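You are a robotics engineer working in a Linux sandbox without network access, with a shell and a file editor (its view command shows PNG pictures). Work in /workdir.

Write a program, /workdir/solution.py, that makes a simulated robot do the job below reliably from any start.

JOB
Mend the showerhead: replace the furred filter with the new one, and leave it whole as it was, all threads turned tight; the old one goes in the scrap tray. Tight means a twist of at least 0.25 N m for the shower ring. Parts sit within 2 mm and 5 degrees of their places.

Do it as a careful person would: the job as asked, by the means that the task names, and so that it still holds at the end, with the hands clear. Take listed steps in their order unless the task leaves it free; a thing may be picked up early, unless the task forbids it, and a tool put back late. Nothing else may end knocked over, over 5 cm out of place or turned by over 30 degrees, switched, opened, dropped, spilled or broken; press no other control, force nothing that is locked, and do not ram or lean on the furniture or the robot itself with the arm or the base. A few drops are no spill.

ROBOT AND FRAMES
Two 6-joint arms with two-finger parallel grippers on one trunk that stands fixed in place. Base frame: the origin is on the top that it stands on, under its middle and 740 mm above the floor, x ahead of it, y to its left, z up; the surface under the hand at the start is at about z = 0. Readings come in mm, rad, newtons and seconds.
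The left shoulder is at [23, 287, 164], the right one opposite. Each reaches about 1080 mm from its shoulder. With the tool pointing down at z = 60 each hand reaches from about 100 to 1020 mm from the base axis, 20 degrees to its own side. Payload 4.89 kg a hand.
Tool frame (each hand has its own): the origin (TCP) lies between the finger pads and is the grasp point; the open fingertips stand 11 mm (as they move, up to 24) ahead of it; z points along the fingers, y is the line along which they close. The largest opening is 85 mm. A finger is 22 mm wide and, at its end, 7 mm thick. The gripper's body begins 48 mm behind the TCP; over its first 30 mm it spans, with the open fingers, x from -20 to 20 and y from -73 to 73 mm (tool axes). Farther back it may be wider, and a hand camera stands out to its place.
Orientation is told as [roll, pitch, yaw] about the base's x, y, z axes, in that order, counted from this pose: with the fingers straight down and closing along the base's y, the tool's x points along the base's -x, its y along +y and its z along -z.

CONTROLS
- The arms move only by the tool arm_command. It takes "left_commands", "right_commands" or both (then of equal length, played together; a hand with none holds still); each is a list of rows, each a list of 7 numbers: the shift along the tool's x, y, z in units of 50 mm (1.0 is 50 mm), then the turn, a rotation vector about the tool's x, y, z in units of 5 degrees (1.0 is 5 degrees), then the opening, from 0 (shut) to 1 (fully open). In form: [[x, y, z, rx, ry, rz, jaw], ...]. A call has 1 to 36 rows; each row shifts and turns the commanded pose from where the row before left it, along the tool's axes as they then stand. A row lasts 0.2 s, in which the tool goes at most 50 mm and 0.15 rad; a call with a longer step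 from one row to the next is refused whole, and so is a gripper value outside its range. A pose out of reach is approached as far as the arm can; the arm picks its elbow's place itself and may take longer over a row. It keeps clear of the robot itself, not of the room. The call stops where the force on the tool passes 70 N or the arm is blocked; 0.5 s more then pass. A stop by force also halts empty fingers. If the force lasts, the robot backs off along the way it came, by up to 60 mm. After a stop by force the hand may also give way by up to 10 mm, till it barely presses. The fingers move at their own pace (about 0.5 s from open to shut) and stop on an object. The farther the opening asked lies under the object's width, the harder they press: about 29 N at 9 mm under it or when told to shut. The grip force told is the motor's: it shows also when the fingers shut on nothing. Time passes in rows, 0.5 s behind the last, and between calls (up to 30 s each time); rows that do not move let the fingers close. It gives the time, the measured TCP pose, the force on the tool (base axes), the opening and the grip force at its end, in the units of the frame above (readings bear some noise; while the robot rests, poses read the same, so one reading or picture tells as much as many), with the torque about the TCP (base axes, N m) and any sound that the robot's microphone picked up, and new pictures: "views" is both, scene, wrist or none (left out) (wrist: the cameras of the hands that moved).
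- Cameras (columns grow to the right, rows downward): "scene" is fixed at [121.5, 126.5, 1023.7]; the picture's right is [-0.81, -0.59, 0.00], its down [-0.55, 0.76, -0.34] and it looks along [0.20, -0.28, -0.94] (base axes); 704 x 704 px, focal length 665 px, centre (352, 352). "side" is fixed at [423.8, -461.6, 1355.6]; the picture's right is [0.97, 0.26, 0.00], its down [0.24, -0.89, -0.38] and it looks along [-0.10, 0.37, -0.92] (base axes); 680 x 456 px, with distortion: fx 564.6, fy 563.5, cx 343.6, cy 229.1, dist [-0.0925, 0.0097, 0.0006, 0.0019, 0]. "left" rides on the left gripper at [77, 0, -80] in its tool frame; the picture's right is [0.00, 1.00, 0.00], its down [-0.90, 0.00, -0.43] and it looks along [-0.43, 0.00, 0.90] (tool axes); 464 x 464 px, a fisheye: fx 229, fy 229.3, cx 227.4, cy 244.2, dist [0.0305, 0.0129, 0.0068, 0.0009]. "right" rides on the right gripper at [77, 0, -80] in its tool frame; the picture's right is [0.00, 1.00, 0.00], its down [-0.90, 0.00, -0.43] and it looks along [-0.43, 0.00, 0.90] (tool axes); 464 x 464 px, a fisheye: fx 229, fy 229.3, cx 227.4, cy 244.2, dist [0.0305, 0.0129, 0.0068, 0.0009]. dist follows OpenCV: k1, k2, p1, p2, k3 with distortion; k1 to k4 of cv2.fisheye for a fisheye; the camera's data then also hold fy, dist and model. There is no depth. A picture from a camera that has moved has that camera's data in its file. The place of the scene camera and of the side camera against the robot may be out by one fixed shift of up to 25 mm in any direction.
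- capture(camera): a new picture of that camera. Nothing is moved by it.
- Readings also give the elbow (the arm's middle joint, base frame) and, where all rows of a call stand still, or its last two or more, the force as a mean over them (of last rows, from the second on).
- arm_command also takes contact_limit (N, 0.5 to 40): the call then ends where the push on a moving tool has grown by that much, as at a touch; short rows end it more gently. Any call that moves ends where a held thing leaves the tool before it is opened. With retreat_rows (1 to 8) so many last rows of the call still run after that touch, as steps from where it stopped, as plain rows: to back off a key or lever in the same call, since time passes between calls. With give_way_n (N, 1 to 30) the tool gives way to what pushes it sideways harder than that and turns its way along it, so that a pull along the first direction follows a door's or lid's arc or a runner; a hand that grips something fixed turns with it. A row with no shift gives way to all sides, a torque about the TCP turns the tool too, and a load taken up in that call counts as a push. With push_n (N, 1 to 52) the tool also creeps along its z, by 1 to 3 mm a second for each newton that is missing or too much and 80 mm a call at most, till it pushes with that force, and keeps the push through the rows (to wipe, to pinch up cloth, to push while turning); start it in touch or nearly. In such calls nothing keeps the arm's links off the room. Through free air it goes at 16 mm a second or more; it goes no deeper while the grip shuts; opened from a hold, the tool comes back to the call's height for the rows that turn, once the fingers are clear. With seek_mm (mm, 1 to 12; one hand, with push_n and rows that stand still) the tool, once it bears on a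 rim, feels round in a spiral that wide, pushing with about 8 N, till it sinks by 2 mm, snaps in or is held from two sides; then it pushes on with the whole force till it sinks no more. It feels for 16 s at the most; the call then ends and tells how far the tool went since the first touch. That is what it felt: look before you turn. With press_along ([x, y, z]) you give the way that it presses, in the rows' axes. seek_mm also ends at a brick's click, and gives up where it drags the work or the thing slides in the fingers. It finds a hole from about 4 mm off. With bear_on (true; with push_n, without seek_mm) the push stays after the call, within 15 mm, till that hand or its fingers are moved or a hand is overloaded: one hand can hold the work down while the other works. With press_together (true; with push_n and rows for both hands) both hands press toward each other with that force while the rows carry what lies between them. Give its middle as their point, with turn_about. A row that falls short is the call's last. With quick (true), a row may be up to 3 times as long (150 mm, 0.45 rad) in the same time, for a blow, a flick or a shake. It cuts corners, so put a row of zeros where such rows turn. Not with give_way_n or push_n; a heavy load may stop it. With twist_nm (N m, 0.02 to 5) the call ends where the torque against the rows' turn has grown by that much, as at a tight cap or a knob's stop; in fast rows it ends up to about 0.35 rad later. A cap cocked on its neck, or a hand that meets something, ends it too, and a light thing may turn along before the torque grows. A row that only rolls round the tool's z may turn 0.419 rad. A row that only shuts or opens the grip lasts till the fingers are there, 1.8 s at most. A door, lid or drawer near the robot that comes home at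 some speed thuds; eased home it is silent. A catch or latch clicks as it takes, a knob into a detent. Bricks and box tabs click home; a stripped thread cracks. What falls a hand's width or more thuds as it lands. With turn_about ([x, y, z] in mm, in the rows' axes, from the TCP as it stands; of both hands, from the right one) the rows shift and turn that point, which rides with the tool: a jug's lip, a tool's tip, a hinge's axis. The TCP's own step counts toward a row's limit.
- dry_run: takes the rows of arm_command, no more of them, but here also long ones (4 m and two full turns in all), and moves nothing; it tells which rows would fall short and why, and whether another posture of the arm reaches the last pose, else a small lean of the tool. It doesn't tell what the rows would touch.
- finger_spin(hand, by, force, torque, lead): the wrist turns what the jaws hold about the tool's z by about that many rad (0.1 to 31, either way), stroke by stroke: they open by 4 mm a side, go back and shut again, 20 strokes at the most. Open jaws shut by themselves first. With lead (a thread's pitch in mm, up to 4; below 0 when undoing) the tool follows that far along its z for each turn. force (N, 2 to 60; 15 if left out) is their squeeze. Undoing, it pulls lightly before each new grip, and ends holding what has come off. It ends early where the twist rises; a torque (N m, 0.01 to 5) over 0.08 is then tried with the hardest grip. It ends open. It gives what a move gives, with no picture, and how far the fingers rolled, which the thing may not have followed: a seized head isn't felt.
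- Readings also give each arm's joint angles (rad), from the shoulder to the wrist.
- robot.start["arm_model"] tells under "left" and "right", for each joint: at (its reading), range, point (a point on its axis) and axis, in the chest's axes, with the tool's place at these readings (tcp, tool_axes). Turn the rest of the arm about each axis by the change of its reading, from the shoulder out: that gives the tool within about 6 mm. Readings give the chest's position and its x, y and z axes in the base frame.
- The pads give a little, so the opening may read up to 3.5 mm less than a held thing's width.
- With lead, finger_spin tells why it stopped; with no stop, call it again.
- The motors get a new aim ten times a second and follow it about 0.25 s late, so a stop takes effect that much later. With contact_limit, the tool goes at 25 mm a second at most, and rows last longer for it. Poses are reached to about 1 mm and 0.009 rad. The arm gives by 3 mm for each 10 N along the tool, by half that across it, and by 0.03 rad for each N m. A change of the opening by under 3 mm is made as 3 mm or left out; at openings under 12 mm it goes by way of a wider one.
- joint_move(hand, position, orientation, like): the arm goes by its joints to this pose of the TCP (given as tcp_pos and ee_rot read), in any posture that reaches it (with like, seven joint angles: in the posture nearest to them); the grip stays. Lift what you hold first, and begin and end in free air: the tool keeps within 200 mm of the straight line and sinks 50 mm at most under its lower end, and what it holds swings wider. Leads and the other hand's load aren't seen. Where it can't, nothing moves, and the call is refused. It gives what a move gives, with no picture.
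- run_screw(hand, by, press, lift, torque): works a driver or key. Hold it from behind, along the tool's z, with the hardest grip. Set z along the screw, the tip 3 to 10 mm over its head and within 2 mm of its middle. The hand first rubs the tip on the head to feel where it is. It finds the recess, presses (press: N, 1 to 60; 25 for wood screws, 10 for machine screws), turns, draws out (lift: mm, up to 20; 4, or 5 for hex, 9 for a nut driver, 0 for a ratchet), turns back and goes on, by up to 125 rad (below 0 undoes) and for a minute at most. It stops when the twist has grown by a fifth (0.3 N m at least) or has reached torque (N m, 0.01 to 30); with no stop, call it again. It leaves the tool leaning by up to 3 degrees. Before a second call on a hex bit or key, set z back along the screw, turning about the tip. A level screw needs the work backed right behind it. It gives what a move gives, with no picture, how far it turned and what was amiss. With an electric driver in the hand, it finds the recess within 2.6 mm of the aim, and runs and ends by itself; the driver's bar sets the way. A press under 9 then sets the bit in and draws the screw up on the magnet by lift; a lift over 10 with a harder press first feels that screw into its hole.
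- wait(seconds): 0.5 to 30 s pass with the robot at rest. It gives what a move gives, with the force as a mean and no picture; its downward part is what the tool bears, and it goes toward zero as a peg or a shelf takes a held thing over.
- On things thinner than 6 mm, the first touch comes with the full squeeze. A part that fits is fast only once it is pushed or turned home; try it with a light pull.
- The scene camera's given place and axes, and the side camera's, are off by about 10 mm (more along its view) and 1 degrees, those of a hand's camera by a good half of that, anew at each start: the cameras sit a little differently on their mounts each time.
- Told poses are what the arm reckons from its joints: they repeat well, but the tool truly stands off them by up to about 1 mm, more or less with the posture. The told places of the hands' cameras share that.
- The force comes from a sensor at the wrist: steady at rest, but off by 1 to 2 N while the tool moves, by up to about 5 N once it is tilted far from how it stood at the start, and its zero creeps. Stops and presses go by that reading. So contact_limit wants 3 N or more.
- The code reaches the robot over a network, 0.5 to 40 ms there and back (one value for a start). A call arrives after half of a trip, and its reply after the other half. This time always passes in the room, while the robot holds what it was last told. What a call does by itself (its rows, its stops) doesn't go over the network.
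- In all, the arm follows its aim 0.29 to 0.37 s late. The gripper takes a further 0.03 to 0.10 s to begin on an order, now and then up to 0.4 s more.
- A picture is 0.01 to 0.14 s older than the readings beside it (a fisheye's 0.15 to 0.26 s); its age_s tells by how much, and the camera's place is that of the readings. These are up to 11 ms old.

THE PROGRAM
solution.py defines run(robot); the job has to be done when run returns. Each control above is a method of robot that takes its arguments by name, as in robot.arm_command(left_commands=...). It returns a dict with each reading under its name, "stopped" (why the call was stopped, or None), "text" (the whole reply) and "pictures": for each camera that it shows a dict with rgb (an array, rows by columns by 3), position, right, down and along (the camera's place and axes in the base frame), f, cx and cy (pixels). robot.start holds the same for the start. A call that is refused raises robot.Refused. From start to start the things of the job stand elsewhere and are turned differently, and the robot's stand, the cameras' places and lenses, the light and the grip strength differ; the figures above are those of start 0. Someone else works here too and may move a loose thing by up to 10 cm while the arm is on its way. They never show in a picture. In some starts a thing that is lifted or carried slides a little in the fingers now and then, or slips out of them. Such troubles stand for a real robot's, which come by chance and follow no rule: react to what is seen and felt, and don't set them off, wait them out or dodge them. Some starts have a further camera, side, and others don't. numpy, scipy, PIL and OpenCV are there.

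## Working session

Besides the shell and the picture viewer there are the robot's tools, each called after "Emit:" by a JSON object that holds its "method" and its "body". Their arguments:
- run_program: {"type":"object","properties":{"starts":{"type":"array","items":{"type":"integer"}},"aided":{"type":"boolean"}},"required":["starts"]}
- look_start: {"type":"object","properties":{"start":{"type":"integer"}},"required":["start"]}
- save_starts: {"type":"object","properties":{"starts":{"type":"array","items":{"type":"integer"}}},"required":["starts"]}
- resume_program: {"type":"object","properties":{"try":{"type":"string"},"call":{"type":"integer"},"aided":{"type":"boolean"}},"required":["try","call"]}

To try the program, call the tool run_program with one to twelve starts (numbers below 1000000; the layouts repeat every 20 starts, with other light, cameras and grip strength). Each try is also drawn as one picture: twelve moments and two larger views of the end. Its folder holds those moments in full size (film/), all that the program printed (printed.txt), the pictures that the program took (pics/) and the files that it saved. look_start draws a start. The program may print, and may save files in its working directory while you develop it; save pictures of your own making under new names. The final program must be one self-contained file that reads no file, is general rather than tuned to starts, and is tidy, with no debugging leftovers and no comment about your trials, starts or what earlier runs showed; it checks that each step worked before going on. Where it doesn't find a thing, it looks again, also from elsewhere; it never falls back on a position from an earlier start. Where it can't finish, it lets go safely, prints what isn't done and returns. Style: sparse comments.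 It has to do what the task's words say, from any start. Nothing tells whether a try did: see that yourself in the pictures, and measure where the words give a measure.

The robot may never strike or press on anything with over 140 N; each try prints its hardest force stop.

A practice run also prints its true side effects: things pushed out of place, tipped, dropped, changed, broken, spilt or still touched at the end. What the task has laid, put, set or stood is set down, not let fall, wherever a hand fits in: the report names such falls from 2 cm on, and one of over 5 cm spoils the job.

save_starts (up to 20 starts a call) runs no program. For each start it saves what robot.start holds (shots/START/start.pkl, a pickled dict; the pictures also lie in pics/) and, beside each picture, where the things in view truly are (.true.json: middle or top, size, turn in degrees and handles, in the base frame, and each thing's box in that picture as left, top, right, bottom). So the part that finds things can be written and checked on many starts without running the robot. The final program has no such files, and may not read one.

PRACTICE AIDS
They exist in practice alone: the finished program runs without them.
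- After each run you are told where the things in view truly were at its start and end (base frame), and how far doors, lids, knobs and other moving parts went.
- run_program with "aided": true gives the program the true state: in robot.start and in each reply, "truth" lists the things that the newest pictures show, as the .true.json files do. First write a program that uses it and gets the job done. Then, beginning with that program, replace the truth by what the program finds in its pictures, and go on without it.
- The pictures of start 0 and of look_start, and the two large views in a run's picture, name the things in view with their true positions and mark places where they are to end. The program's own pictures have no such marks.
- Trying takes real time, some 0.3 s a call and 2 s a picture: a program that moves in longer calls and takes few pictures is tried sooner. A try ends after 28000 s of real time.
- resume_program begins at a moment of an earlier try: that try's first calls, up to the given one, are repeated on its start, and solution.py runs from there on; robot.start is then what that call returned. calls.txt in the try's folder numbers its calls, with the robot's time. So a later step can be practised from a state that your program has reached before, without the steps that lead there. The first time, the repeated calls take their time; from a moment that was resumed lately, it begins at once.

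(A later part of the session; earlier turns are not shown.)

View /tmp/m0.png

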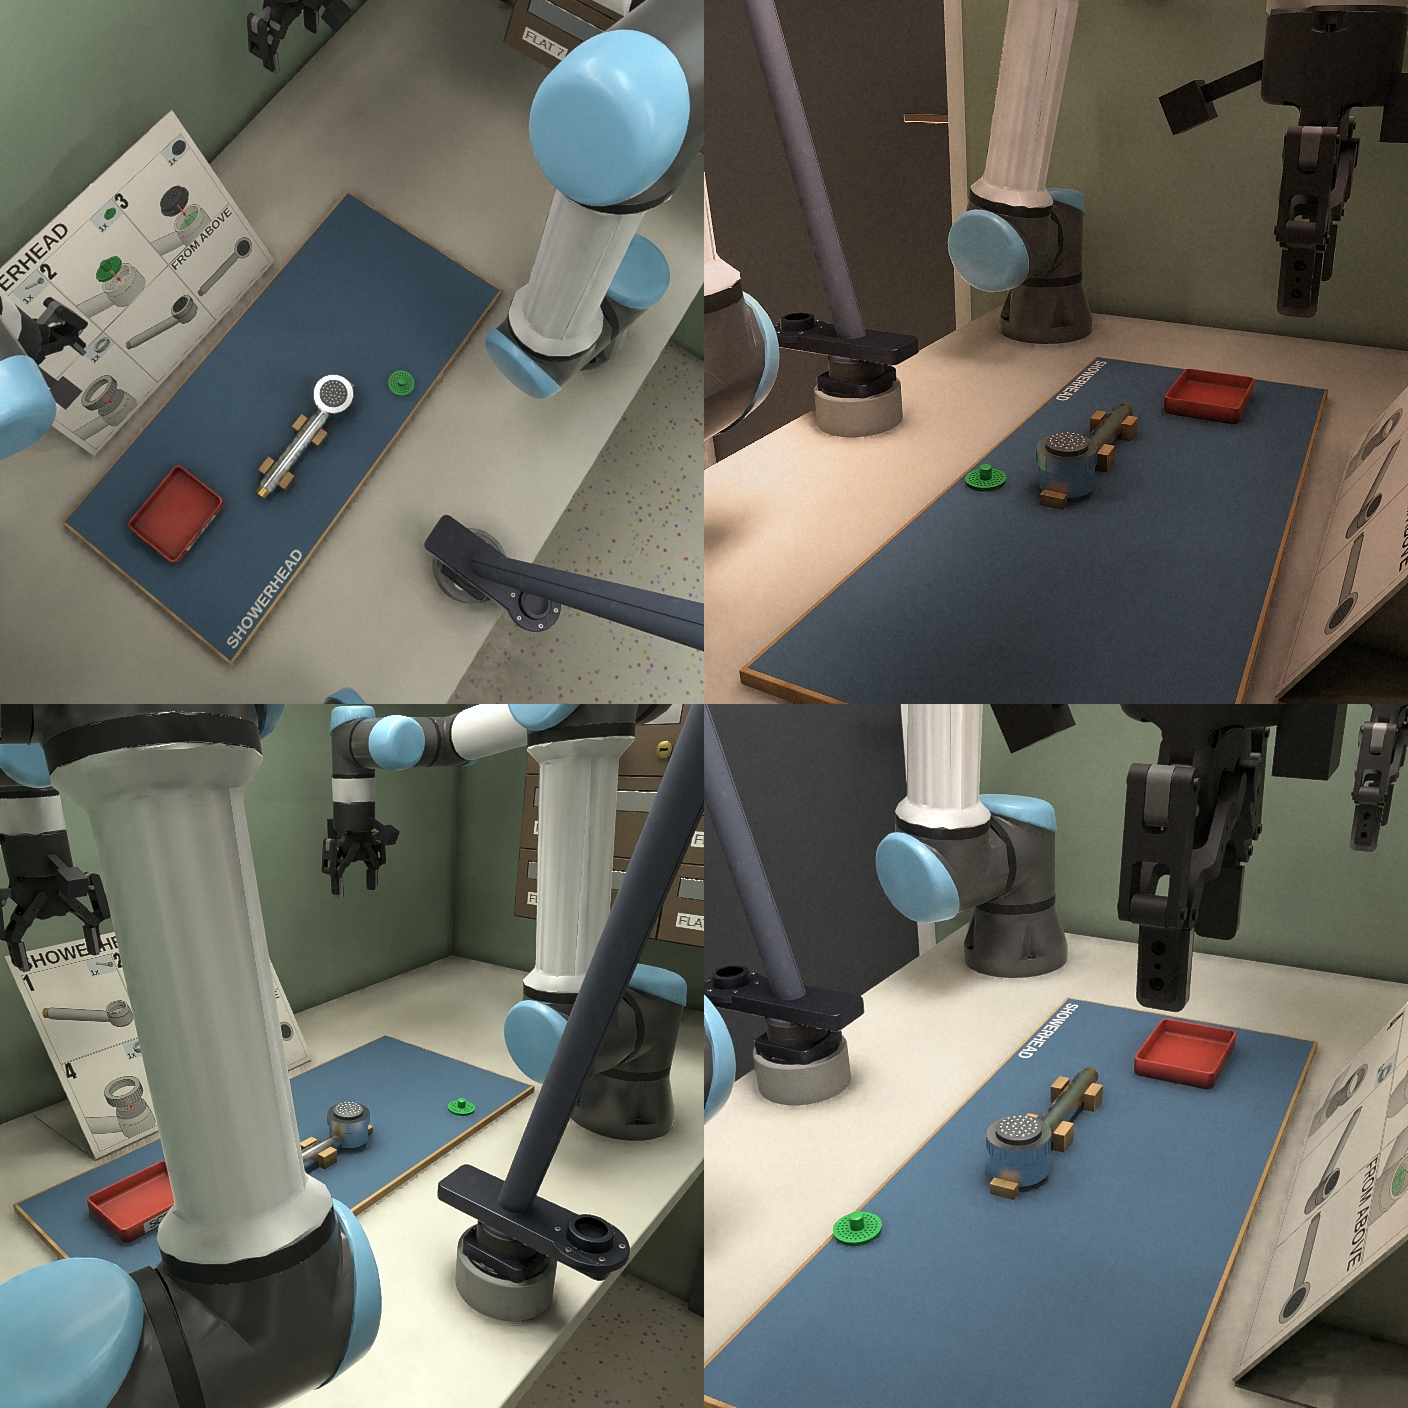

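View /tmp/m4.png

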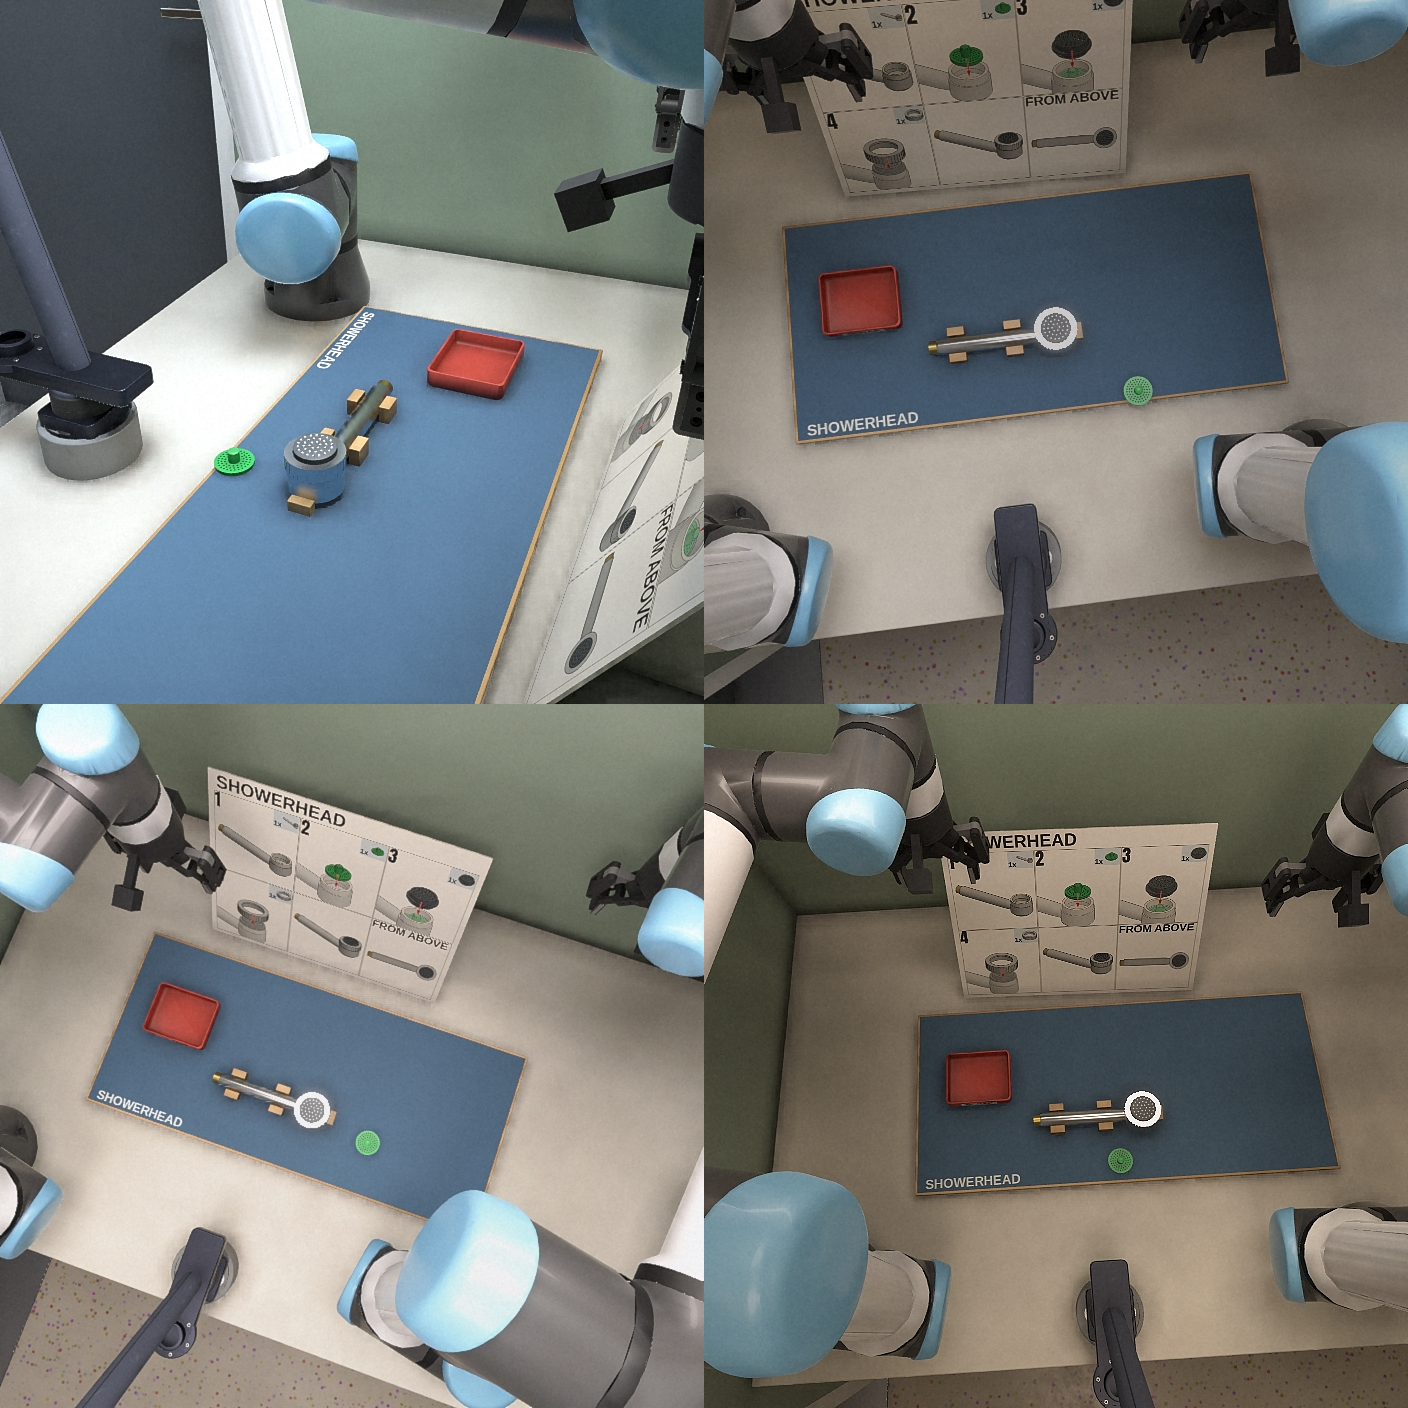

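```bash
cd /workdir; python3 -c "
import json,pickle,glob
for s in range(20):
    T={}
    for f in glob.glob(f'shots/{s}/pics/*.true.json'):
        for t in json.load(open(f))['things']: T[t['name']]=t
    st=pickle.load(open(f'shots/{s}/start.pkl','rb'))
    print('==',s,st['left_tcp_pos'],st['right_tcp_pos'],st['chest position'], st['scene']['position'] if 'scene' in st else st['pictures']['scene']['position'])
    for n in ['showerhead','shower ring','spray plate','filter','scrap tray','blue work board','showerhead leaflet']:
        t=T.pop(n,None)
        if t: print('   ',n,t['centre'],t['size'],t['yaw'],t['foot_top_z'])
        else: print('   ',n,'-')
    print('    other',[(n,t.get('centre',t.get('top'))) for n,t in T.items() if n!='scrap'])
"
```

```text
== 0 [541.3, 147.1, 265.1] [624.3, -417.1, 257.7] [-0.1, 0.3, 163.8] [ 121.5  126.5 1023.7]
    showerhead [300.0, -4.0, 32.0] [207.0, 54.0, 40.0] -90.0 [12.0, 52.0]
    shower ring [300.0, -80.0, 50.0] [58.0, 58.0, 15.0] -90.0 [43.0, 58.0]
    spray plate [300.0, -80.0, 55.0] [49.0, 49.0, 18.0] -90.0 [46.0, 64.0]
    filter [233.0, -166.0, 21.0] [41.0, 41.0, 18.0] 171.0 [12.0, 30.0]
    scrap tray [380.0, 190.0, 23.0] [110.0, 90.0, 22.0] -90.0 [12.0, 34.0]
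    blue work board [350.0, -50.0, 16.0] [700.0, 320.0, 32.0] -90.0 [0.0, 32.0]
    showerhead leaflet [631.0, -12.0, 133.0] [420.0, 193.0, 265.0] -92.0 [0.0, 265.0]
    other [('letter box door of flat 7', [262.0, -646.0, 267.0]), ('letter flap of flat 7', [262.0, -646.0, 300.0]), ('letter box door of flat 5', [262.0, -646.0, 392.0])]
== 1 [627.1, 261.3, 279.3] [515.3, -221.5, 276.6] [-0.2, -0.0, 163.9] [ 565.8 -730.5  414.3]
    showerhead [300.0, -4.0, 32.0] [207.0, 54.0, 40.0] -90.0 [12.0, 52.0]
    shower ring [300.0, -80.0, 50.0] [58.0, 58.0, 15.0] -90.0 [43.0, 58.0]
    spray plate [300.0, -80.0, 55.0] [49.0, 49.0, 18.0] -90.0 [46.0, 64.0]
    filter [221.0, -98.0, 21.0] [41.0, 41.0, 18.0] -50.0 [12.0, 30.0]
    scrap tray [380.0, 190.0, 23.0] [110.0, 90.0, 22.0] -90.0 [12.0, 34.0]
    blue work board [350.0, -50.0, 16.0] [700.0, 320.0, 32.0] -90.0 [0.0, 32.0]
    showerhead leaflet [635.0, -69.0, 133.0] [420.0, 193.0, 265.0] -93.0 [0.0, 265.0]
    other []
== 2 [590.4, 147.2, 279.1] [606.5, -425.3, 274.0] [-0.2, 0.1, 163.9] [-257.4  494.5  531.7]
    showerhead [300.0, -4.0, 32.0] [207.0, 54.0, 40.0] -90.0 [12.0, 52.0]
    shower ring [300.0, -80.0, 50.0] [58.0, 58.0, 15.0] -90.0 [43.0, 58.0]
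    spray plate [300.0, -80.0, 55.0] [49.0, 49.0, 18.0] -90.0 [46.0, 64.0]
    filter [234.0, -257.0, 21.0] [41.0, 41.0, 18.0] 60.0 [12.0, 30.0]
    scrap tray [380.0, 190.0, 23.0] [110.0, 90.0, 22.0] -90.0 [12.0, 34.0]
    blue work board [350.0, -50.0, 16.0] [700.0, 320.0, 32.0] -90.0 [0.0, 32.0]
    showerhead leaflet [638.0, -30.0, 133.0] [420.0, 193.0, 265.0] -89.0 [0.0, 265.0]
    other [('letter box door of flat 7', [262.0, -646.0, 267.0]), ('letter flap of flat 7', [262.0, -646.0, 300.0]), ('letter box door of flat 5', [262.0, -646.0, 392.0]), ('letter flap of flat 5', [262.0, -646.0, 425.0])]
== 3 [541.5, 146.4, 306.0] [505.8, -313.9, 353.3] [-0.1, -0.1, 163.9] [ 600.6 -700.9  521.1]
    showerhead [300.0, -4.0, 32.0] [207.0, 54.0, 40.0] -90.0 [12.0, 52.0]
    shower ring [300.0, -80.0, 50.0] [58.0, 58.0, 15.0] -90.0 [43.0, 58.0]
    spray plate [300.0, -80.0, 55.0] [49.0, 49.0, 18.0] -90.0 [46.0, 64.0]
    filter [209.0, -208.0, 21.0] [41.0, 41.0, 18.0] -89.0 [12.0, 30.0]
    scrap tray [380.0, 190.0, 23.0] [110.0, 90.0, 22.0] -90.0 [12.0, 34.0]
    blue work board [350.0, -50.0, 16.0] [700.0, 320.0, 32.0] -90.0 [0.0, 32.0]
    showerhead leaflet [629.0, -25.0, 133.0] [420.0, 193.0, 265.0] -89.0 [0.0, 265.0]
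    other [('letter box door of flat 5', [262.0, -646.0, 392.0]), ('letter flap of flat 7', [262.0, -646.0, 300.0]), ('letter box door of flat 7', [262.0, -646.0, 267.0])]
== 4 [490.0, 405.1, 284.3] [555.6, -72.9, 264.5] [0.0, -0.0, 164.1] [ 524.5 -528.7  520.5]
    showerhead [250.0, 96.0, 32.0] [207.0, 54.0, 40.0] -90.0 [12.0, 52.0]
    shower ring [250.0, 20.0, 50.0] [58.0, 58.0, 15.0] -90.0 [43.0, 58.0]
    spray plate [250.0, 20.0, 55.0] [49.0, 49.0, 18.0] -90.0 [46.0, 64.0]
    filter [157.0, 24.0, 21.0] [41.0, 41.0, 18.0] 12.0 [12.0, 30.0]
    scrap tray [330.0, 290.0, 23.0] [110.0, 90.0, 22.0] -90.0 [12.0, 34.0]
    blue work board [300.0, 50.0, 16.0] [700.0, 320.0, 32.0] -90.0 [0.0, 32.0]
    showerhead leaflet [591.0, 55.0, 133.0] [420.0, 193.0, 265.0] -92.0 [0.0, 265.0]
    other []
== 5 [539.9, 151.9, 296.4] [544.3, -314.4, 288.1] [-0.0, 0.1, 163.9] [ 122.7  -36.2 1012. ]
    showerhead [300.0, -4.0, 32.0] [207.0, 54.0, 40.0] -90.0 [12.0, 52.0]
    shower ring [300.0, -80.0, 50.0] [58.0, 58.0, 15.0] -90.0 [43.0, 58.0]
    spray plate [300.0, -80.0, 55.0] [49.0, 49.0, 18.0] -90.0 [46.0, 64.0]
    filter [205.0, -185.0, 21.0] [41.0, 41.0, 18.0] -36.0 [12.0, 30.0]
    scrap tray [380.0, 190.0, 23.0] [110.0, 90.0, 22.0] -90.0 [12.0, 34.0]
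    blue work board [350.0, -50.0, 16.0] [700.0, 320.0, 32.0] -90.0 [0.0, 32.0]
    showerhead leaflet [636.0, -8.0, 133.0] [420.0, 193.0, 265.0] -92.0 [0.0, 265.0]
    other []
== 6 [531.7, 176.4, 282.5] [679.0, -415.1, 268.9] [-0.0, 0.0, 163.9] [ 266.7 -167.6 1065.5]
    showerhead [300.0, -4.0, 32.0] [207.0, 54.0, 40.0] -90.0 [12.0, 52.0]
    shower ring [300.0, -80.0, 50.0] [58.0, 58.0, 15.0] -90.0 [43.0, 58.0]
    spray plate [300.0, -80.0, 55.0] [49.0, 49.0, 18.0] -90.0 [46.0, 64.0]
    filter [280.0, -184.0, 21.0] [41.0, 41.0, 18.0] -56.0 [12.0, 30.0]
    scrap tray [380.0, 190.0, 23.0] [110.0, 90.0, 22.0] -90.0 [12.0, 34.0]
    blue work board [350.0, -50.0, 16.0] [700.0, 320.0, 32.0] -90.0 [0.0, 32.0]
    showerhead leaflet [645.0, -7.0, 133.0] [420.0, 193.0, 265.0] -90.0 [0.0, 265.0]
    other []
== 7 [582.2, 199.5, 311.4] [526.1, -306.2, 272.1] [0.0, -0.1, 163.9] [ 93.7  61.3 978.5]
    showerhead [300.0, -4.0, 32.0] [207.0, 54.0, 40.0] -90.0 [12.0, 52.0]
    shower ring [300.0, -80.0, 50.0] [58.0, 58.0, 15.0] -90.0 [43.0, 58.0]
    spray plate [300.0, -80.0, 55.0] [49.0, 49.0, 18.0] -90.0 [46.0, 64.0]
    filter [225.0, -40.0, 21.0] [41.0, 41.0, 18.0] 161.0 [12.0, 30.0]
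    scrap tray [380.0, 190.0, 23.0] [110.0, 90.0, 22.0] -90.0 [12.0, 34.0]
    blue work board [350.0, -50.0, 16.0] [700.0, 320.0, 32.0] -90.0 [0.0, 32.0]
    showerhead leaflet [631.0, 4.0, 133.0] [420.0, 193.0, 265.0] -92.0 [0.0, 265.0]
    other [('letter box door of flat 7', [262.0, -646.0, 267.0]), ('letter flap of flat 7', [262.0, -646.0, 300.0]), ('letter box door of flat 5', [262.0, -646.0, 392.0])]
== 8 [533.1, 172.8, 318.1] [504.7, -243.4, 302.9] [-0.0, 0.0, 164.0] [ 490.1 -760.2  401.1]
    showerhead [250.0, -4.0, 32.0] [207.0, 54.0, 40.0] -90.0 [12.0, 52.0]
    shower ring [250.0, -80.0, 50.0] [58.0, 58.0, 15.0] -90.0 [43.0, 58.0]
    spray plate [250.0, -80.0, 55.0] [49.0, 49.0, 18.0] -90.0 [46.0, 64.0]
    filter [182.0, -72.0, 21.0] [41.0, 41.0, 18.0] -57.0 [12.0, 30.0]
    scrap tray [330.0, 190.0, 23.0] [110.0, 90.0, 22.0] -90.0 [12.0, 34.0]
    blue work board [300.0, -50.0, 16.0] [700.0, 320.0, 32.0] -90.0 [0.0, 32.0]
    showerhead leaflet [596.0, -129.0, 133.0] [420.0, 193.0, 265.0] -89.0 [0.0, 265.0]
    other []
== 9 [577.8, 270.4, 295.9] [559.2, -258.0, 321.7] [0.0, 0.1, 163.7] [ 115.  -194.5  979.3]
    showerhead -
    shower ring [300.0, -30.0, 50.0] [58.0, 58.0, 15.0] -90.0 [43.0, 58.0]
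    spray plate [300.0, -30.0, 55.0] [49.0, 49.0, 18.0] -90.0 [46.0, 64.0]
    filter [218.0, -96.0, 21.0] [41.0, 41.0, 18.0] 123.0 [12.0, 30.0]
    scrap tray [380.0, 240.0, 23.0] [110.0, 90.0, 22.0] -90.0 [12.0, 34.0]
    blue work board -
    showerhead leaflet [636.0, 25.0, 133.0] [420.0, 193.0, 265.0] -89.0 [0.0, 265.0]
    other []
== 10 [530.2, 183.1, 315.7] [532.3, -323.0, 332.6] [0.1, -0.0, 164.1] [ -86.9  -76.  1299.7]
    showerhead [300.0, -4.0, 32.0] [207.0, 54.0, 40.0] -90.0 [12.0, 52.0]
    shower ring [300.0, -80.0, 50.0] [58.0, 58.0, 15.0] -90.0 [43.0, 58.0]
    spray plate [300.0, -80.0, 55.0] [49.0, 49.0, 18.0] -90.0 [46.0, 64.0]
    filter [273.0, -189.0, 21.0] [41.0, 41.0, 18.0] 142.0 [12.0, 30.0]
    scrap tray [380.0, 190.0, 23.0] [110.0, 90.0, 22.0] -90.0 [12.0, 34.0]
    blue work board [350.0, -50.0, 16.0] [700.0, 320.0, 32.0] -90.0 [0.0, 32.0]
    showerhead leaflet [634.0, -77.0, 133.0] [420.0, 193.0, 265.0] -91.0 [0.0, 265.0]
    other [('letter box door of flat 7', [262.0, -646.0, 267.0])]
== 11 [546.7, 125.6, 301.3] [587.0, -434.0, 328.9] [0.1, -0.1, 164.1] [-277.1  514.1  559. ]
    showerhead [300.0, -4.0, 32.0] [207.0, 54.0, 40.0] -90.0 [12.0, 52.0]
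    shower ring [300.0, -80.0, 50.0] [58.0, 58.0, 15.0] -90.0 [43.0, 58.0]
    spray plate [300.0, -80.0, 55.0] [49.0, 49.0, 18.0] -90.0 [46.0, 64.0]
    filter [196.0, -251.0, 21.0] [41.0, 41.0, 18.0] -53.0 [12.0, 30.0]
    scrap tray [380.0, 190.0, 23.0] [110.0, 90.0, 22.0] -90.0 [12.0, 34.0]
    blue work board [350.0, -50.0, 16.0] [700.0, 320.0, 32.0] -90.0 [0.0, 32.0]
    showerhead leaflet [628.0, -61.0, 133.0] [420.0, 193.0, 265.0] -90.0 [0.0, 265.0]
    other [('letter flap of flat 7', [262.0, -646.0, 300.0]), ('letter box door of flat 7', [262.0, -646.0, 267.0]), ('letter box door of flat 5', [262.0, -646.0, 392.0]), ('letter flap of flat 5', [262.0, -646.0, 425.0])]
== 12 [517.7, 216.4, 303.6] [582.0, -281.8, 304.5] [0.0, 0.0, 164.0] [ -59.  -115.  1036.2]
    showerhead -
    shower ring [200.0, -30.0, 50.0] [58.0, 58.0, 15.0] -90.0 [43.0, 58.0]
    spray plate [200.0, -30.0, 55.0] [49.0, 49.0, 18.0] -90.0 [46.0, 64.0]
    filter [85.0, -137.0, 19.0] [41.0, 41.0, 18.0] -96.0 [-3.0, 41.0]
    scrap tray [280.0, 240.0, 23.0] [110.0, 90.0, 22.0] -90.0 [12.0, 34.0]
    blue work board -
    showerhead leaflet [541.0, -12.0, 133.0] [420.0, 193.0, 265.0] -91.0 [0.0, 265.0]
    other []
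== 13 [599.9, 186.2, 261.5] [651.3, -312.4, 303.7] [-0.1, 0.0, 163.9] [  26.5  -83.3 1005.5]
    showerhead [300.0, -4.0, 32.0] [207.0, 54.0, 40.0] -90.0 [12.0, 52.0]
    shower ring [300.0, -80.0, 50.0] [58.0, 58.0, 15.0] -90.0 [43.0, 58.0]
    spray plate [300.0, -80.0, 55.0] [49.0, 49.0, 18.0] -90.0 [46.0, 64.0]
    filter [225.0, -128.0, 21.0] [41.0, 41.0, 18.0] -13.0 [12.0, 30.0]
    scrap tray [380.0, 190.0, 23.0] [110.0, 90.0, 22.0] -90.0 [12.0, 34.0]
    blue work board [350.0, -50.0, 16.0] [700.0, 320.0, 32.0] -90.0 [0.0, 32.0]
    showerhead leaflet [642.0, -64.0, 133.0] [420.0, 193.0, 265.0] -92.0 [0.0, 265.0]
    other []
== 14 [552.5, 93.3, 288.5] [530.3, -307.0, 335.6] [0.2, 0.0, 164.2] [  72.9 -105.8 1000.4]
    showerhead [300.0, -4.0, 32.0] [207.0, 54.0, 40.0] -90.0 [12.0, 52.0]
    shower ring [300.0, -80.0, 50.0] [58.0, 58.0, 15.0] -90.0 [43.0, 58.0]
    spray plate [300.0, -80.0, 55.0] [49.0, 49.0, 18.0] -90.0 [46.0, 64.0]
    filter [196.0, -265.0, 21.0] [41.0, 41.0, 18.0] -51.0 [12.0, 30.0]
    scrap tray [380.0, 190.0, 23.0] [110.0, 90.0, 22.0] -90.0 [12.0, 34.0]
    blue work board [350.0, -50.0, 16.0] [700.0, 320.0, 32.0] -90.0 [0.0, 32.0]
    showerhead leaflet [631.0, -36.0, 133.0] [420.0, 193.0, 265.0] -91.0 [0.0, 265.0]
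    other []
== 15 [532.0, 178.3, 359.0] [611.7, -349.7, 311.7] [-0.2, 0.0, 164.1] [-80.    6.5 807.6]
    showerhead -
    shower ring [300.0, -80.0, 50.0] [58.0, 58.0, 15.0] -90.0 [43.0, 58.0]
    spray plate [300.0, -80.0, 55.0] [49.0, 49.0, 18.0] -90.0 [46.0, 64.0]
    filter [253.0, -167.0, 21.0] [41.0, 41.0, 18.0] -99.0 [12.0, 30.0]
    scrap tray [380.0, 190.0, 23.0] [110.0, 90.0, 22.0] -90.0 [12.0, 34.0]
    blue work board -
    showerhead leaflet [625.0, -85.0, 133.0] [420.0, 193.0, 265.0] -90.0 [0.0, 265.0]
    other []
== 16 [595.7, 105.1, 277.1] [577.2, -311.2, 352.8] [0.1, -0.1, 163.9] [111.9  35.1 997.4]
    showerhead [300.0, -4.0, 32.0] [207.0, 54.0, 40.0] -90.0 [12.0, 52.0]
    shower ring [300.0, -80.0, 50.0] [58.0, 58.0, 15.0] -90.0 [43.0, 58.0]
    spray plate [300.0, -80.0, 55.0] [49.0, 49.0, 18.0] -90.0 [46.0, 64.0]
    filter [269.0, -172.0, 21.0] [41.0, 41.0, 18.0] -17.0 [12.0, 30.0]
    scrap tray [380.0, 190.0, 23.0] [110.0, 90.0, 22.0] -90.0 [12.0, 34.0]
    blue work board [350.0, -50.0, 16.0] [700.0, 320.0, 32.0] -90.0 [0.0, 32.0]
    showerhead leaflet [628.0, -129.0, 133.0] [420.0, 193.0, 265.0] -91.0 [0.0, 265.0]
    other []
== 17 [562.4, 204.2, 335.6] [600.4, -432.1, 291.6] [-0.0, -0.0, 164.0] [  89.1   76.1 1048.2]
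    showerhead -
    shower ring [300.0, -80.0, 50.0] [58.0, 58.0, 15.0] -90.0 [43.0, 58.0]
    spray plate [300.0, -80.0, 55.0] [49.0, 49.0, 18.0] -90.0 [46.0, 64.0]
    filter [199.0, -159.0, 21.0] [41.0, 41.0, 18.0] -143.0 [12.0, 30.0]
    scrap tray [380.0, 190.0, 23.0] [110.0, 90.0, 22.0] -90.0 [12.0, 34.0]
    blue work board -
    showerhead leaflet [633.0, -30.0, 133.0] [420.0, 193.0, 265.0] -88.0 [0.0, 265.0]
    other [('letter flap of flat 7', [262.0, -646.0, 300.0]), ('letter box door of flat 7', [262.0, -646.0, 267.0]), ('letter box door of flat 5', [262.0, -646.0, 392.0]), ('letter flap of flat 5', [262.0, -646.0, 425.0])]
== 18 [612.6, 281.4, 304.4] [532.2, -177.7, 278.7] [0.0, -0.1, 164.0] [ 53.7 128.4 987.1]
    showerhead [300.0, 46.0, 32.0] [207.0, 54.0, 40.0] -90.0 [12.0, 52.0]
    shower ring [300.0, -30.0, 50.0] [58.0, 58.0, 15.0] -90.0 [43.0, 58.0]
    spray plate [300.0, -30.0, 55.0] [49.0, 49.0, 18.0] -90.0 [46.0, 64.0]
    filter [197.0, -38.0, 21.0] [41.0, 41.0, 18.0] -47.0 [12.0, 30.0]
    scrap tray [380.0, 240.0, 23.0] [110.0, 90.0, 22.0] -90.0 [12.0, 34.0]
    blue work board [350.0, 0.0, 16.0] [700.0, 320.0, 32.0] -90.0 [0.0, 32.0]
    showerhead leaflet [637.0, -22.0, 133.0] [420.0, 193.0, 265.0] -89.0 [0.0, 265.0]
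    other []
== 19 [546.8, 127.3, 311.3] [672.4, -425.3, 283.4] [-0.0, -0.2, 164.1] [  18.7  -99.  1053.4]
    showerhead [300.0, -4.0, 32.0] [207.0, 54.0, 40.0] -90.0 [12.0, 52.0]
    shower ring [300.0, -80.0, 50.0] [58.0, 58.0, 15.0] -90.0 [43.0, 58.0]
    spray plate [300.0, -80.0, 55.0] [49.0, 49.0, 18.0] -90.0 [46.0, 64.0]
    filter [207.0, -173.0, 21.0] [41.0, 41.0, 18.0] -138.0 [12.0, 30.0]
    scrap tray [380.0, 190.0, 23.0] [110.0, 90.0, 22.0] -90.0 [12.0, 34.0]
    blue work board [350.0, -50.0, 16.0] [700.0, 320.0, 32.0] -90.0 [0.0, 32.0]
    showerhead leaflet [644.0, -73.0, 133.0] [420.0, 193.0, 265.0] -89.0 [0.0, 265.0]
    other []
```

```bash
cd /workdir; python3 -c "
from PIL import Image
import numpy as np
W=Image.new('RGB',(1408,1056))
for i in range(12):
    W.paste(Image.open(f'shots/{8+i}/pics/000_scene.png').resize((352,352),Image.LANCZOS),((i%4)*352,(i//4)*352))
W.save('/tmp/m8.png')
a=Image.open('shots/7/pics/000_scene.png').crop((220,100,540,310)).resize((1280,840),Image.LANCZOS); a.save('/tmp/leaf.png')
"; cat shots/12/pics/000_scene.true.json | head -c 700
```

```text
{"time_s": 0.0, "things": [{"name": "filter", "centre": [85.0, -137.0, 19.0], "size": [41.0, 41.0, 18.0], "yaw": -96.0, "tilt": 43, "foot_top_z": [-3.0, 41.0], "box": [385, 438, 411, 462]}, {"name": "spray plate", "centre": [200.0, -30.0, 55.0], "size": [49.0, 49.0, 18.0], "yaw": -90.0, "tilt": 0, "foot_top_z": [46.0, 64.0], "box": [336, 344, 364, 371]}, {"name": "shower ring", "centre": [200.0, -30.0, 50.0], "size": [58.0, 58.0, 15.0], "yaw": -90.0, "tilt": 0, "foot_top_z": [43.0, 58.0], "box": [331, 339, 369, 378]}, {"name": "scrap", "top": [280.0, 240.0, 16.0], "size": [104.0, 84.0], "yaw": -90.0}, {"name": "showerhead leaflet", "centre": [541.0, -12.0, 133.0], "size": [420.0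, 193.0, 265.
```

View /tmp/m8.png

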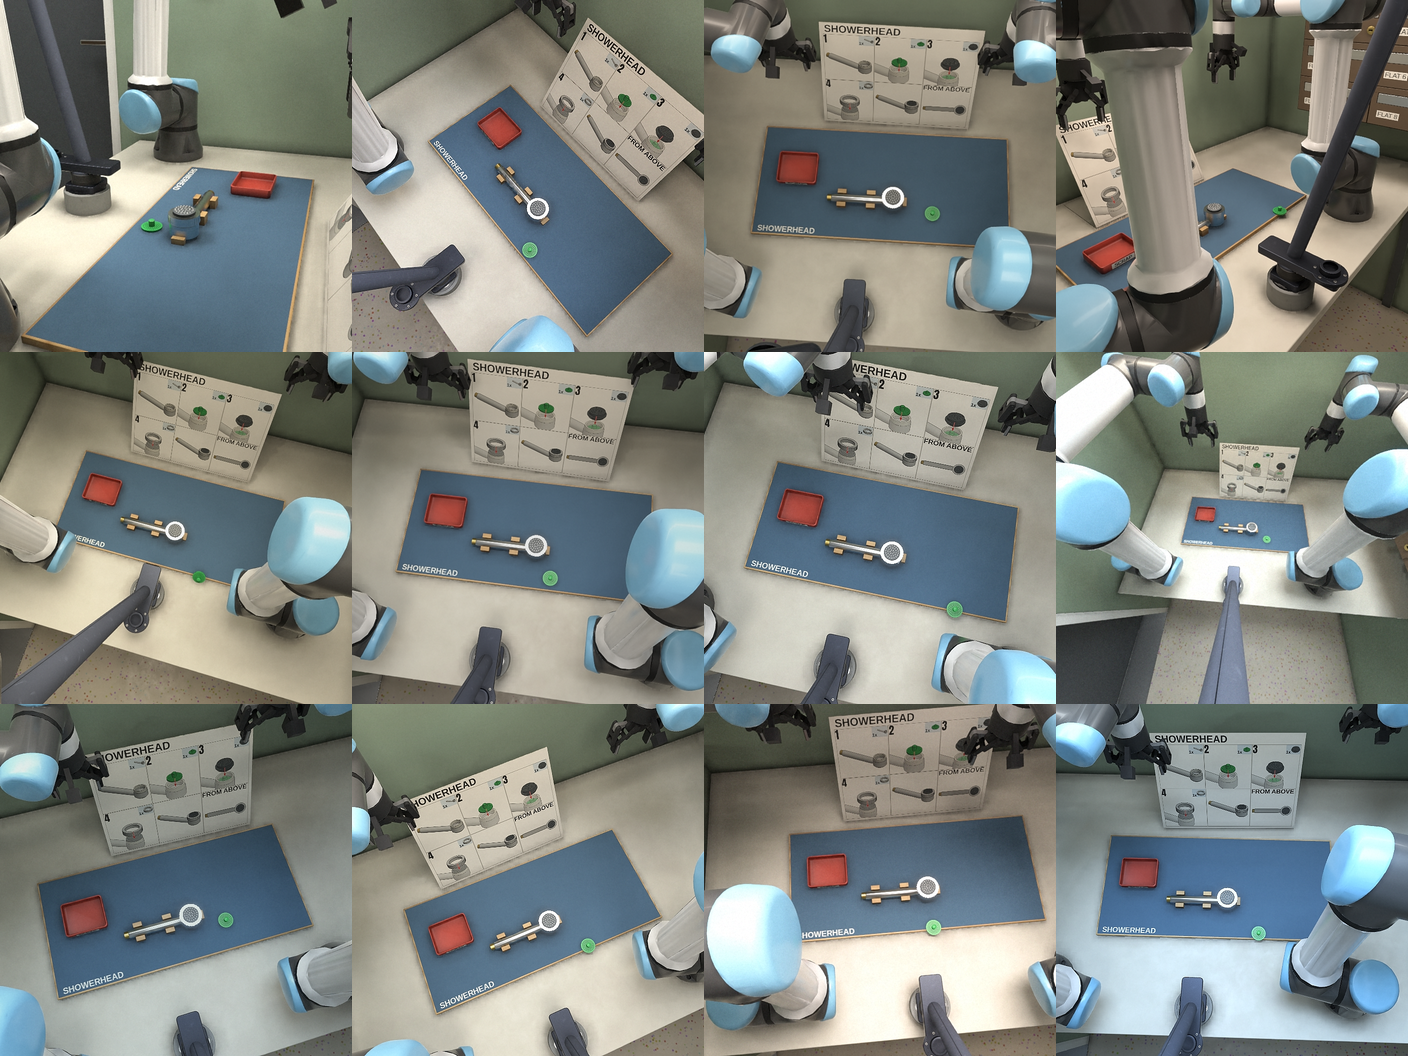

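View /tmp/leaf.png

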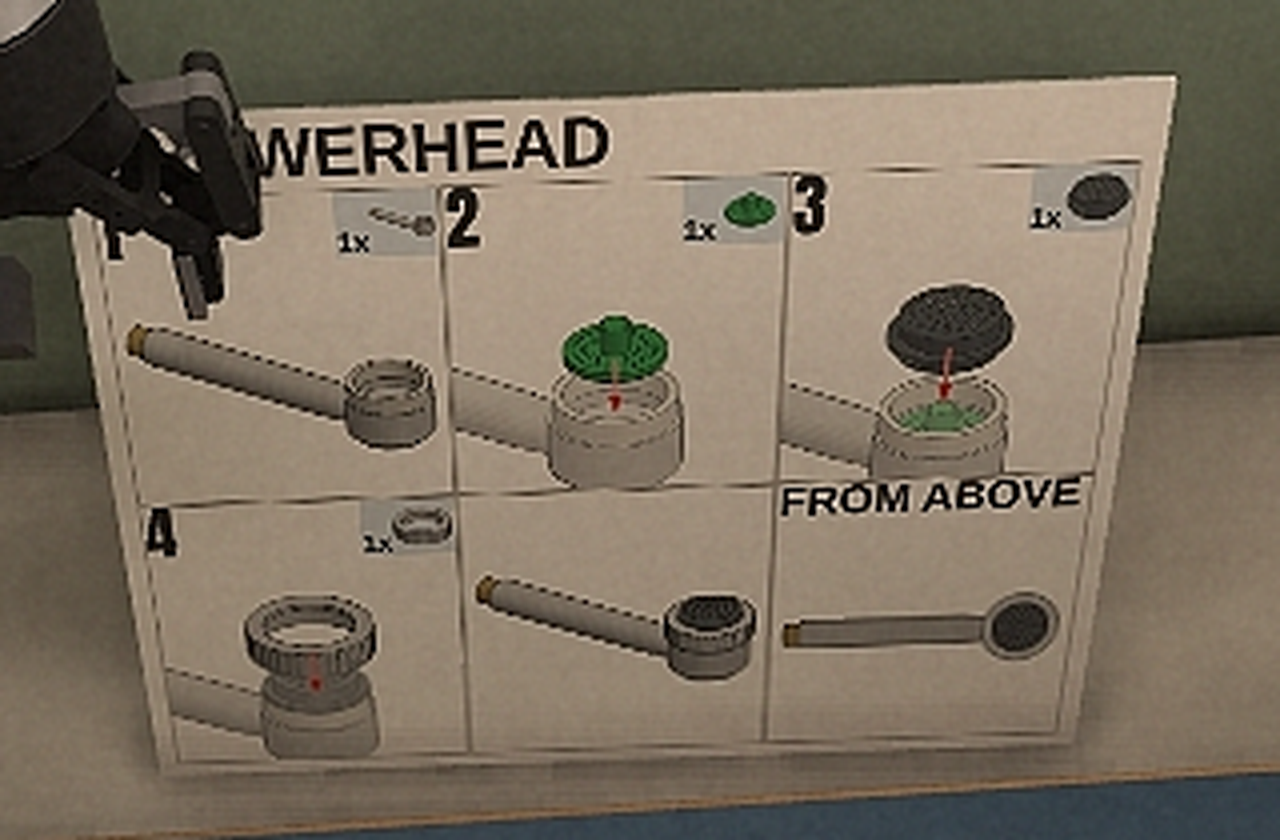

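```bash
mkdir -p /workdir/dev; cd /workdir/dev; cat > base.py <<'EOF'
import numpy as np, pickle
from scipy.spatial.transform import Rotation as Rot
R0 = np.diag([-1.0, 1.0, -1.0])
def down(yaw=0.0, pitch=0.0, roll=0.0):
    return Rot.from_euler('xyz', [roll, pitch, yaw]).as_matrix() @ R0
class Arm:
    def __init__(s, robot, hand='right'):
        s.robot, s.hand = robot, hand
        s.take(robot.start); s.jaw = min(1.0, s.width/85); s.sync(); s.log=[]
    def take(s, r):
        s.r = r; h = s.hand
        s.p = np.array(r[h+'_tcp_pos'], float)
        s.R = Rot.from_euler('xyz', r[h+'_ee_rot']).as_matrix() @ R0
        s.width = r[h+'_grip_width']; s.f = np.array(r[h+'_contact_force']); s.m = np.array(r[h+'_moment'])
        return r
    def sync(s):
        s.cp, s.cR = s.p.copy(), s.R.copy()
    def show(s, tag=''):
        r=s.r; h=s.hand
        print(tag, 't',r['t'], 'p', s.p, 'rot', r[h+'_ee_rot'], 'w', s.width, 'gf', r[h+'_grasp_force'], 'F', s.f, 'M', s.m, 'j7', r[h+'_joint angles'][-1], 'stop', r['stopped'], 'cmd', s.cp.round(1))
        extra=[l for l in r['text'].split('\n') if not l.startswith(('t:','left_','right_','chest'))]
        if extra: print('    ', ' | '.join(extra)[:900])
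    def truth(s, names=None):
        for t in s.r.get('truth', []):
            if 'letter' in t['name'] or 'leaflet' in t['name'] or 'board' in t['name'] or 'scrap' in t['name']: continue
            print('      T', t['name'], t.get('centre'), t.get('size'), 'yaw', t.get('yaw'), 'tilt', t.get('tilt'), t.get('foot_top_z'))
    def go(s, p=None, R=None, jaw=None, step=40, turn=0.14, hold=0, views='none', **kw):
        p = s.cp if p is None else np.array(p, float); R = s.cR if R is None else R
        if jaw is not None: s.jaw = jaw/85
        rv = Rot.from_matrix(s.cR.T @ R).as_rotvec()
        n = max(1, int(np.ceil(max(np.linalg.norm(p-s.cp)/step, np.linalg.norm(rv)/turn))))
        rows=[]; Rc=s.cR
        for i in range(n):
            rows.append([*(Rc.T @ (p-s.cp)/n/50), *(np.degrees(rv)/n/5), s.jaw])
            Rc = Rc @ Rot.from_rotvec(rv/n).as_matrix()
        rows += [[0,0,0,0,0,0,s.jaw]]*hold
        rows=[[float(x) for x in r] for r in rows]
        for i in range(0,len(rows),36):
            r = s.take(s.robot.arm_command(**{s.hand+'_commands': rows[i:i+36]}, views=views if i+36>=len(rows) else 'none', **kw))
            if r['stopped']: break
        s.cp, s.cR = p, R
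        if r['stopped']: s.sync()
        return r
    def snap(s, cam=None):
        r = s.robot.capture(camera=cam or s.hand)
        s.r = {**s.r, 'truth': r.get('truth', [])}
        return r
def T(r, name):
    for t in r['truth']:
        if t['name']==name: return np.array(t['centre'],float)
EOF
cat > e1.py <<'EOF'
def run(robot):
    a = Arm(robot)
    print(robot.start.keys())
    c = T(robot.start, 'shower ring')
    a.go([c[0], c[1], 260], down(0), views='wrist'); a.show('above'); print(a.r.keys(), a.r['pictures'].keys())
    a.go([c[0], c[1], 150], down(0), views='wrist'); a.show('above')
    a.go([c[0], c[1], 100], down(0), views='wrist'); a.show('above')
    a.go([c[0]+60, c[1], 100], down(0), views='wrist'); a.show('above')
    a.go([c[0], c[1], 100], down(1.57), views='wrist'); a.show('above')
    a.go([c[0], c[1], 100], down(0)); a.show('above')
    a.go([c[0], c[1], 65], down(0), jaw=75, step=10, views='wrist'); a.show('down')
    a.go(jaw=50, hold=4, views='wrist'); a.show('grip')
    r=a.take(robot.finger_spin(hand='right', by=-3.0, force=30, torque=1.0)); a.sync(); a.show('spin'); print(r.keys())
    a.snap(); a.truth()
EOF
cat base.py e1.py > ../solution.py
```

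```text
(no output)
```

Emit:
{"method": "run_program", "body": {"starts": [1], "aided": true}}

```text
start 1: the program ran to its end; ended at 23 s after 10 calls; force stops 0; side effects: none; picture: runs/002_start1/film.png
truly, at the start (base frame, mm): filter middle [221.0, -98.0, 21.0], turned -50.0 degrees; spray plate middle [300.0, -80.0, 55.0], turned -90.0 degrees; shower ring middle [300.0, -80.0, 50.0], turned -90.0 degrees; scrap top [380.0, 190.0, 16.0], turned -90.0 degrees; showerhead leaflet middle [635.0, -69.0, 133.0], turned -93.0 degrees; blue work board middle [350.0, -50.0, 16.0], turned -90.0 degrees; scrap tray middle [380.0, 190.0, 23.0], turned -90.0 degrees; showerhead middle [300.0, -4.0, 32.0], turned -90.0 degrees
truly, at the end (base frame, mm): filter middle [221.0, -98.0, 21.0], turned -50.0 degrees; spray plate middle [300.0, -81.0, 55.0], turned -90.0 degrees; shower ring middle [300.0, -81.0, 51.0], turned 82.0 degrees; scrap top [380.0, 190.0, 16.0], turned -90.0 degrees; showerhead middle [300.0, -4.0, 32.0], turned -90.0 degrees; blue work board middle [350.0, -50.0, 16.0], turned -90.0 degrees; scrap tray middle [380.0, 190.0, 23.0], turned -90.0 degrees; showerhead leaflet middle [635.0, -69.0, 133.0], turned -93.0 degrees
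.2 gf 0.1 F [ 0.4 -0.4 -0.3] M [0.06 0.05 0.  ] j7 0.628 stop None cmd [300. -80. 150.]
     right joints allow a turn about the tool's z of: [2.443, -3.665]
above t 4.5 p [299.6 -80.6  99. ] rot [0.0, 0.0, -0.002] w 85.2 gf 0.2 F [ 0.  -0.6  0.4] M [0.07 0.   0.01] j7 0.628 stop None cmd [300. -80. 100.]
     right joints allow a turn about the tool's z of: [2.443, -3.665]
above t 5.6 p [359.9 -80.5  99.7] rot [0.0, 0.002, -0.002] w 85.2 gf 0.1 F [-0.2  0.1  0. ] M [-0.03 -0.05  0.  ] j7 0.546 stop None cmd [360. -80. 100.]
     right joints allow a turn about the tool's z of: [2.443, -3.491]
above t 8.7 p [299.8 -80.3  99.4] rot [0.0, 0.004, 1.573] w 85.2 gf 0.2 F [-0.1  0.   0.1] M [ 0.01 -0.02  0.01] j7 -0.942 stop None cmd [300. -80. 100.]
     right joints allow a turn about the tool's z of: [4.014, -2.094]
above t 11.7 p [300.  -80.8  99.2] rot [-0.001, -0.003, -0.001] w 85.2 gf 0.1 F [ 0.4 -0.2  0.2] M [ 0.04  0.07 -0.01] j7 0.63 stop None cmd [300. -80. 100.]
     right joints allow a turn about the tool's z of: [2.443, -3.665]
down t 13.2 p [299.9 -80.5  64.8] rot [-0.001, -0.001, -0.001] w 75.2 gf 0.1 F [ 0.1 -0.1  0.3] M [0.02 0.   0.01] j7 0.63 stop None cmd [300. -80.  65.]
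     right joints allow a turn about the tool's z of: [2.443, -3.665]
grip t 15.1 p [299.8 -80.5  64.9] rot [0.0, -0.001, -0.001] w 58.0 gf 24.0 F [-0.1  0.7  1.5] M [-0.06 -0.04  0.03] j7 0.63 stop None cmd [300. -80.  65.]
     right joints allow a turn about the tool's z of: [2.443, -3.665]
spin t 23.5 p [299.7 -80.6  65.7] rot [-0.002, 0.0, 2.998] w 72.4 gf 0.0 F [0.1 0.  0. ] M [ 0.    0.01 -0.01] j7 -2.372 stop None cmd [299.7 -80.6  65.7]
     fingers rolled: -3.002 | strokes: 2
dict_keys(['stopped', 'text', 't', 'left_tcp_pos', 'left_ee_rot', 'left_contact_force', 'left_mean force', 'left_moment', 'left_grip_width', 'left_grasp_force', 'left_joint angles', 'left_elbow', 'right_tcp_pos', 'right_ee_rot', 'right_contact_force', 'right_mean force', 'right_moment', 'right_grip_width', 'right_grasp_force', 'right_joint angles', 'right_elbow', 'chest position', 'chest axes', 'fingers rolled', 'strokes', 'truth', 'pictures'])
      T filter [221.0, -98.0, 21.0] [41.0, 41.0, 18.0] yaw -50.0 tilt 0 [12.0, 30.0]
      T spray plate [300.0, -81.0, 55.0] [49.0, 49.0, 18.0] yaw -90.0 tilt 0 [46.0, 64.0]
      T shower ring [300.0, -81.0, 51.0] [58.0, 58.0, 15.0] yaw 82.0 tilt 0 [44.0, 59.0]
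      T showerhead [300.0, -4.0, 32.0] [207.0, 54.0, 40.0] yaw -90.0 tilt 0 [12.0, 52.0]
```

```bash
cd /workdir; ls -R runs/002_start1 | head -60; cat runs/002_start1/calls.txt | cut -c1-200; cat > dev/mont.py <<'EOF'
import sys,glob
from PIL import Image, ImageDraw
def mont(files,out,cols=3,scale=1.0,crop=None):
    ims=[]
    for f in files:
        im=Image.open(f).convert('RGB')
        if crop: im=im.crop(crop)
        im=im.resize((int(im.width*scale),int(im.height*scale)),Image.LANCZOS)
        ImageDraw.Draw(im).text((3,3),f.split('/')[1][:14]+' '+f.split('/')[-1],fill=(255,255,0))
        ims.append(im)
    w=max(i.width for i in ims);h=max(i.height for i in ims)
    W=Image.new('RGB',(w*min(cols,len(ims)),h*((len(ims)+cols-1)//cols)))
    for k,i in enumerate(ims): W.paste(i,((k%cols)*w,(k//cols)*h))
    W.save(out)
if __name__=='__main__':
    out,cols,scale=sys.argv[1],int(sys.argv[2]),float(sys.argv[3])
    a=sys.argv[4:]; crop=None
    if ',' in a[0] and '/' not in a[0]: crop=tuple(map(int,a[0].split(','))); a=a[1:]
    mont(a,out,cols,scale,crop)
EOF
python3 dev/mont.py /tmp/a.png 3 1 $(ls runs/002_start1/pics/*right.png | tail -8)
```

```text
runs/002_start1:
calls.txt
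film
film.png
pics
printed.txt
solution.py

runs/002_start1/film:
00_0s.png
01_0s.png
02_6s.png
03_6s.png
04_6s.png
05_12s.png
06_12s.png
07_23s.png
08_23s.png
09_23s.png
10_23s.png
11_23s.png

runs/002_start1/pics:
000_left.json
000_left.png
000_right.json
000_right.png
000_scene.json
000_scene.png
000_side.json
000_side.png
001_right.json
001_right.png
002_right.json
002_right.png
003_right.json
003_right.png
004_right.json
004_right.png
006_right.json
006_right.png
009_right.json
009_right.png
010_right.json
010_right.png
013_right.json
013_right.png
1 2.1 s arm_command
2 3.4 s arm_command
3 4.5 s arm_command
4 5.6 s arm_command
5 8.7 s arm_command
6 11.7 s arm_command
7 13.2 s arm_command
8 15.1 s arm_command
9 23.5 s finger_spin
10 23.5 s capture
```

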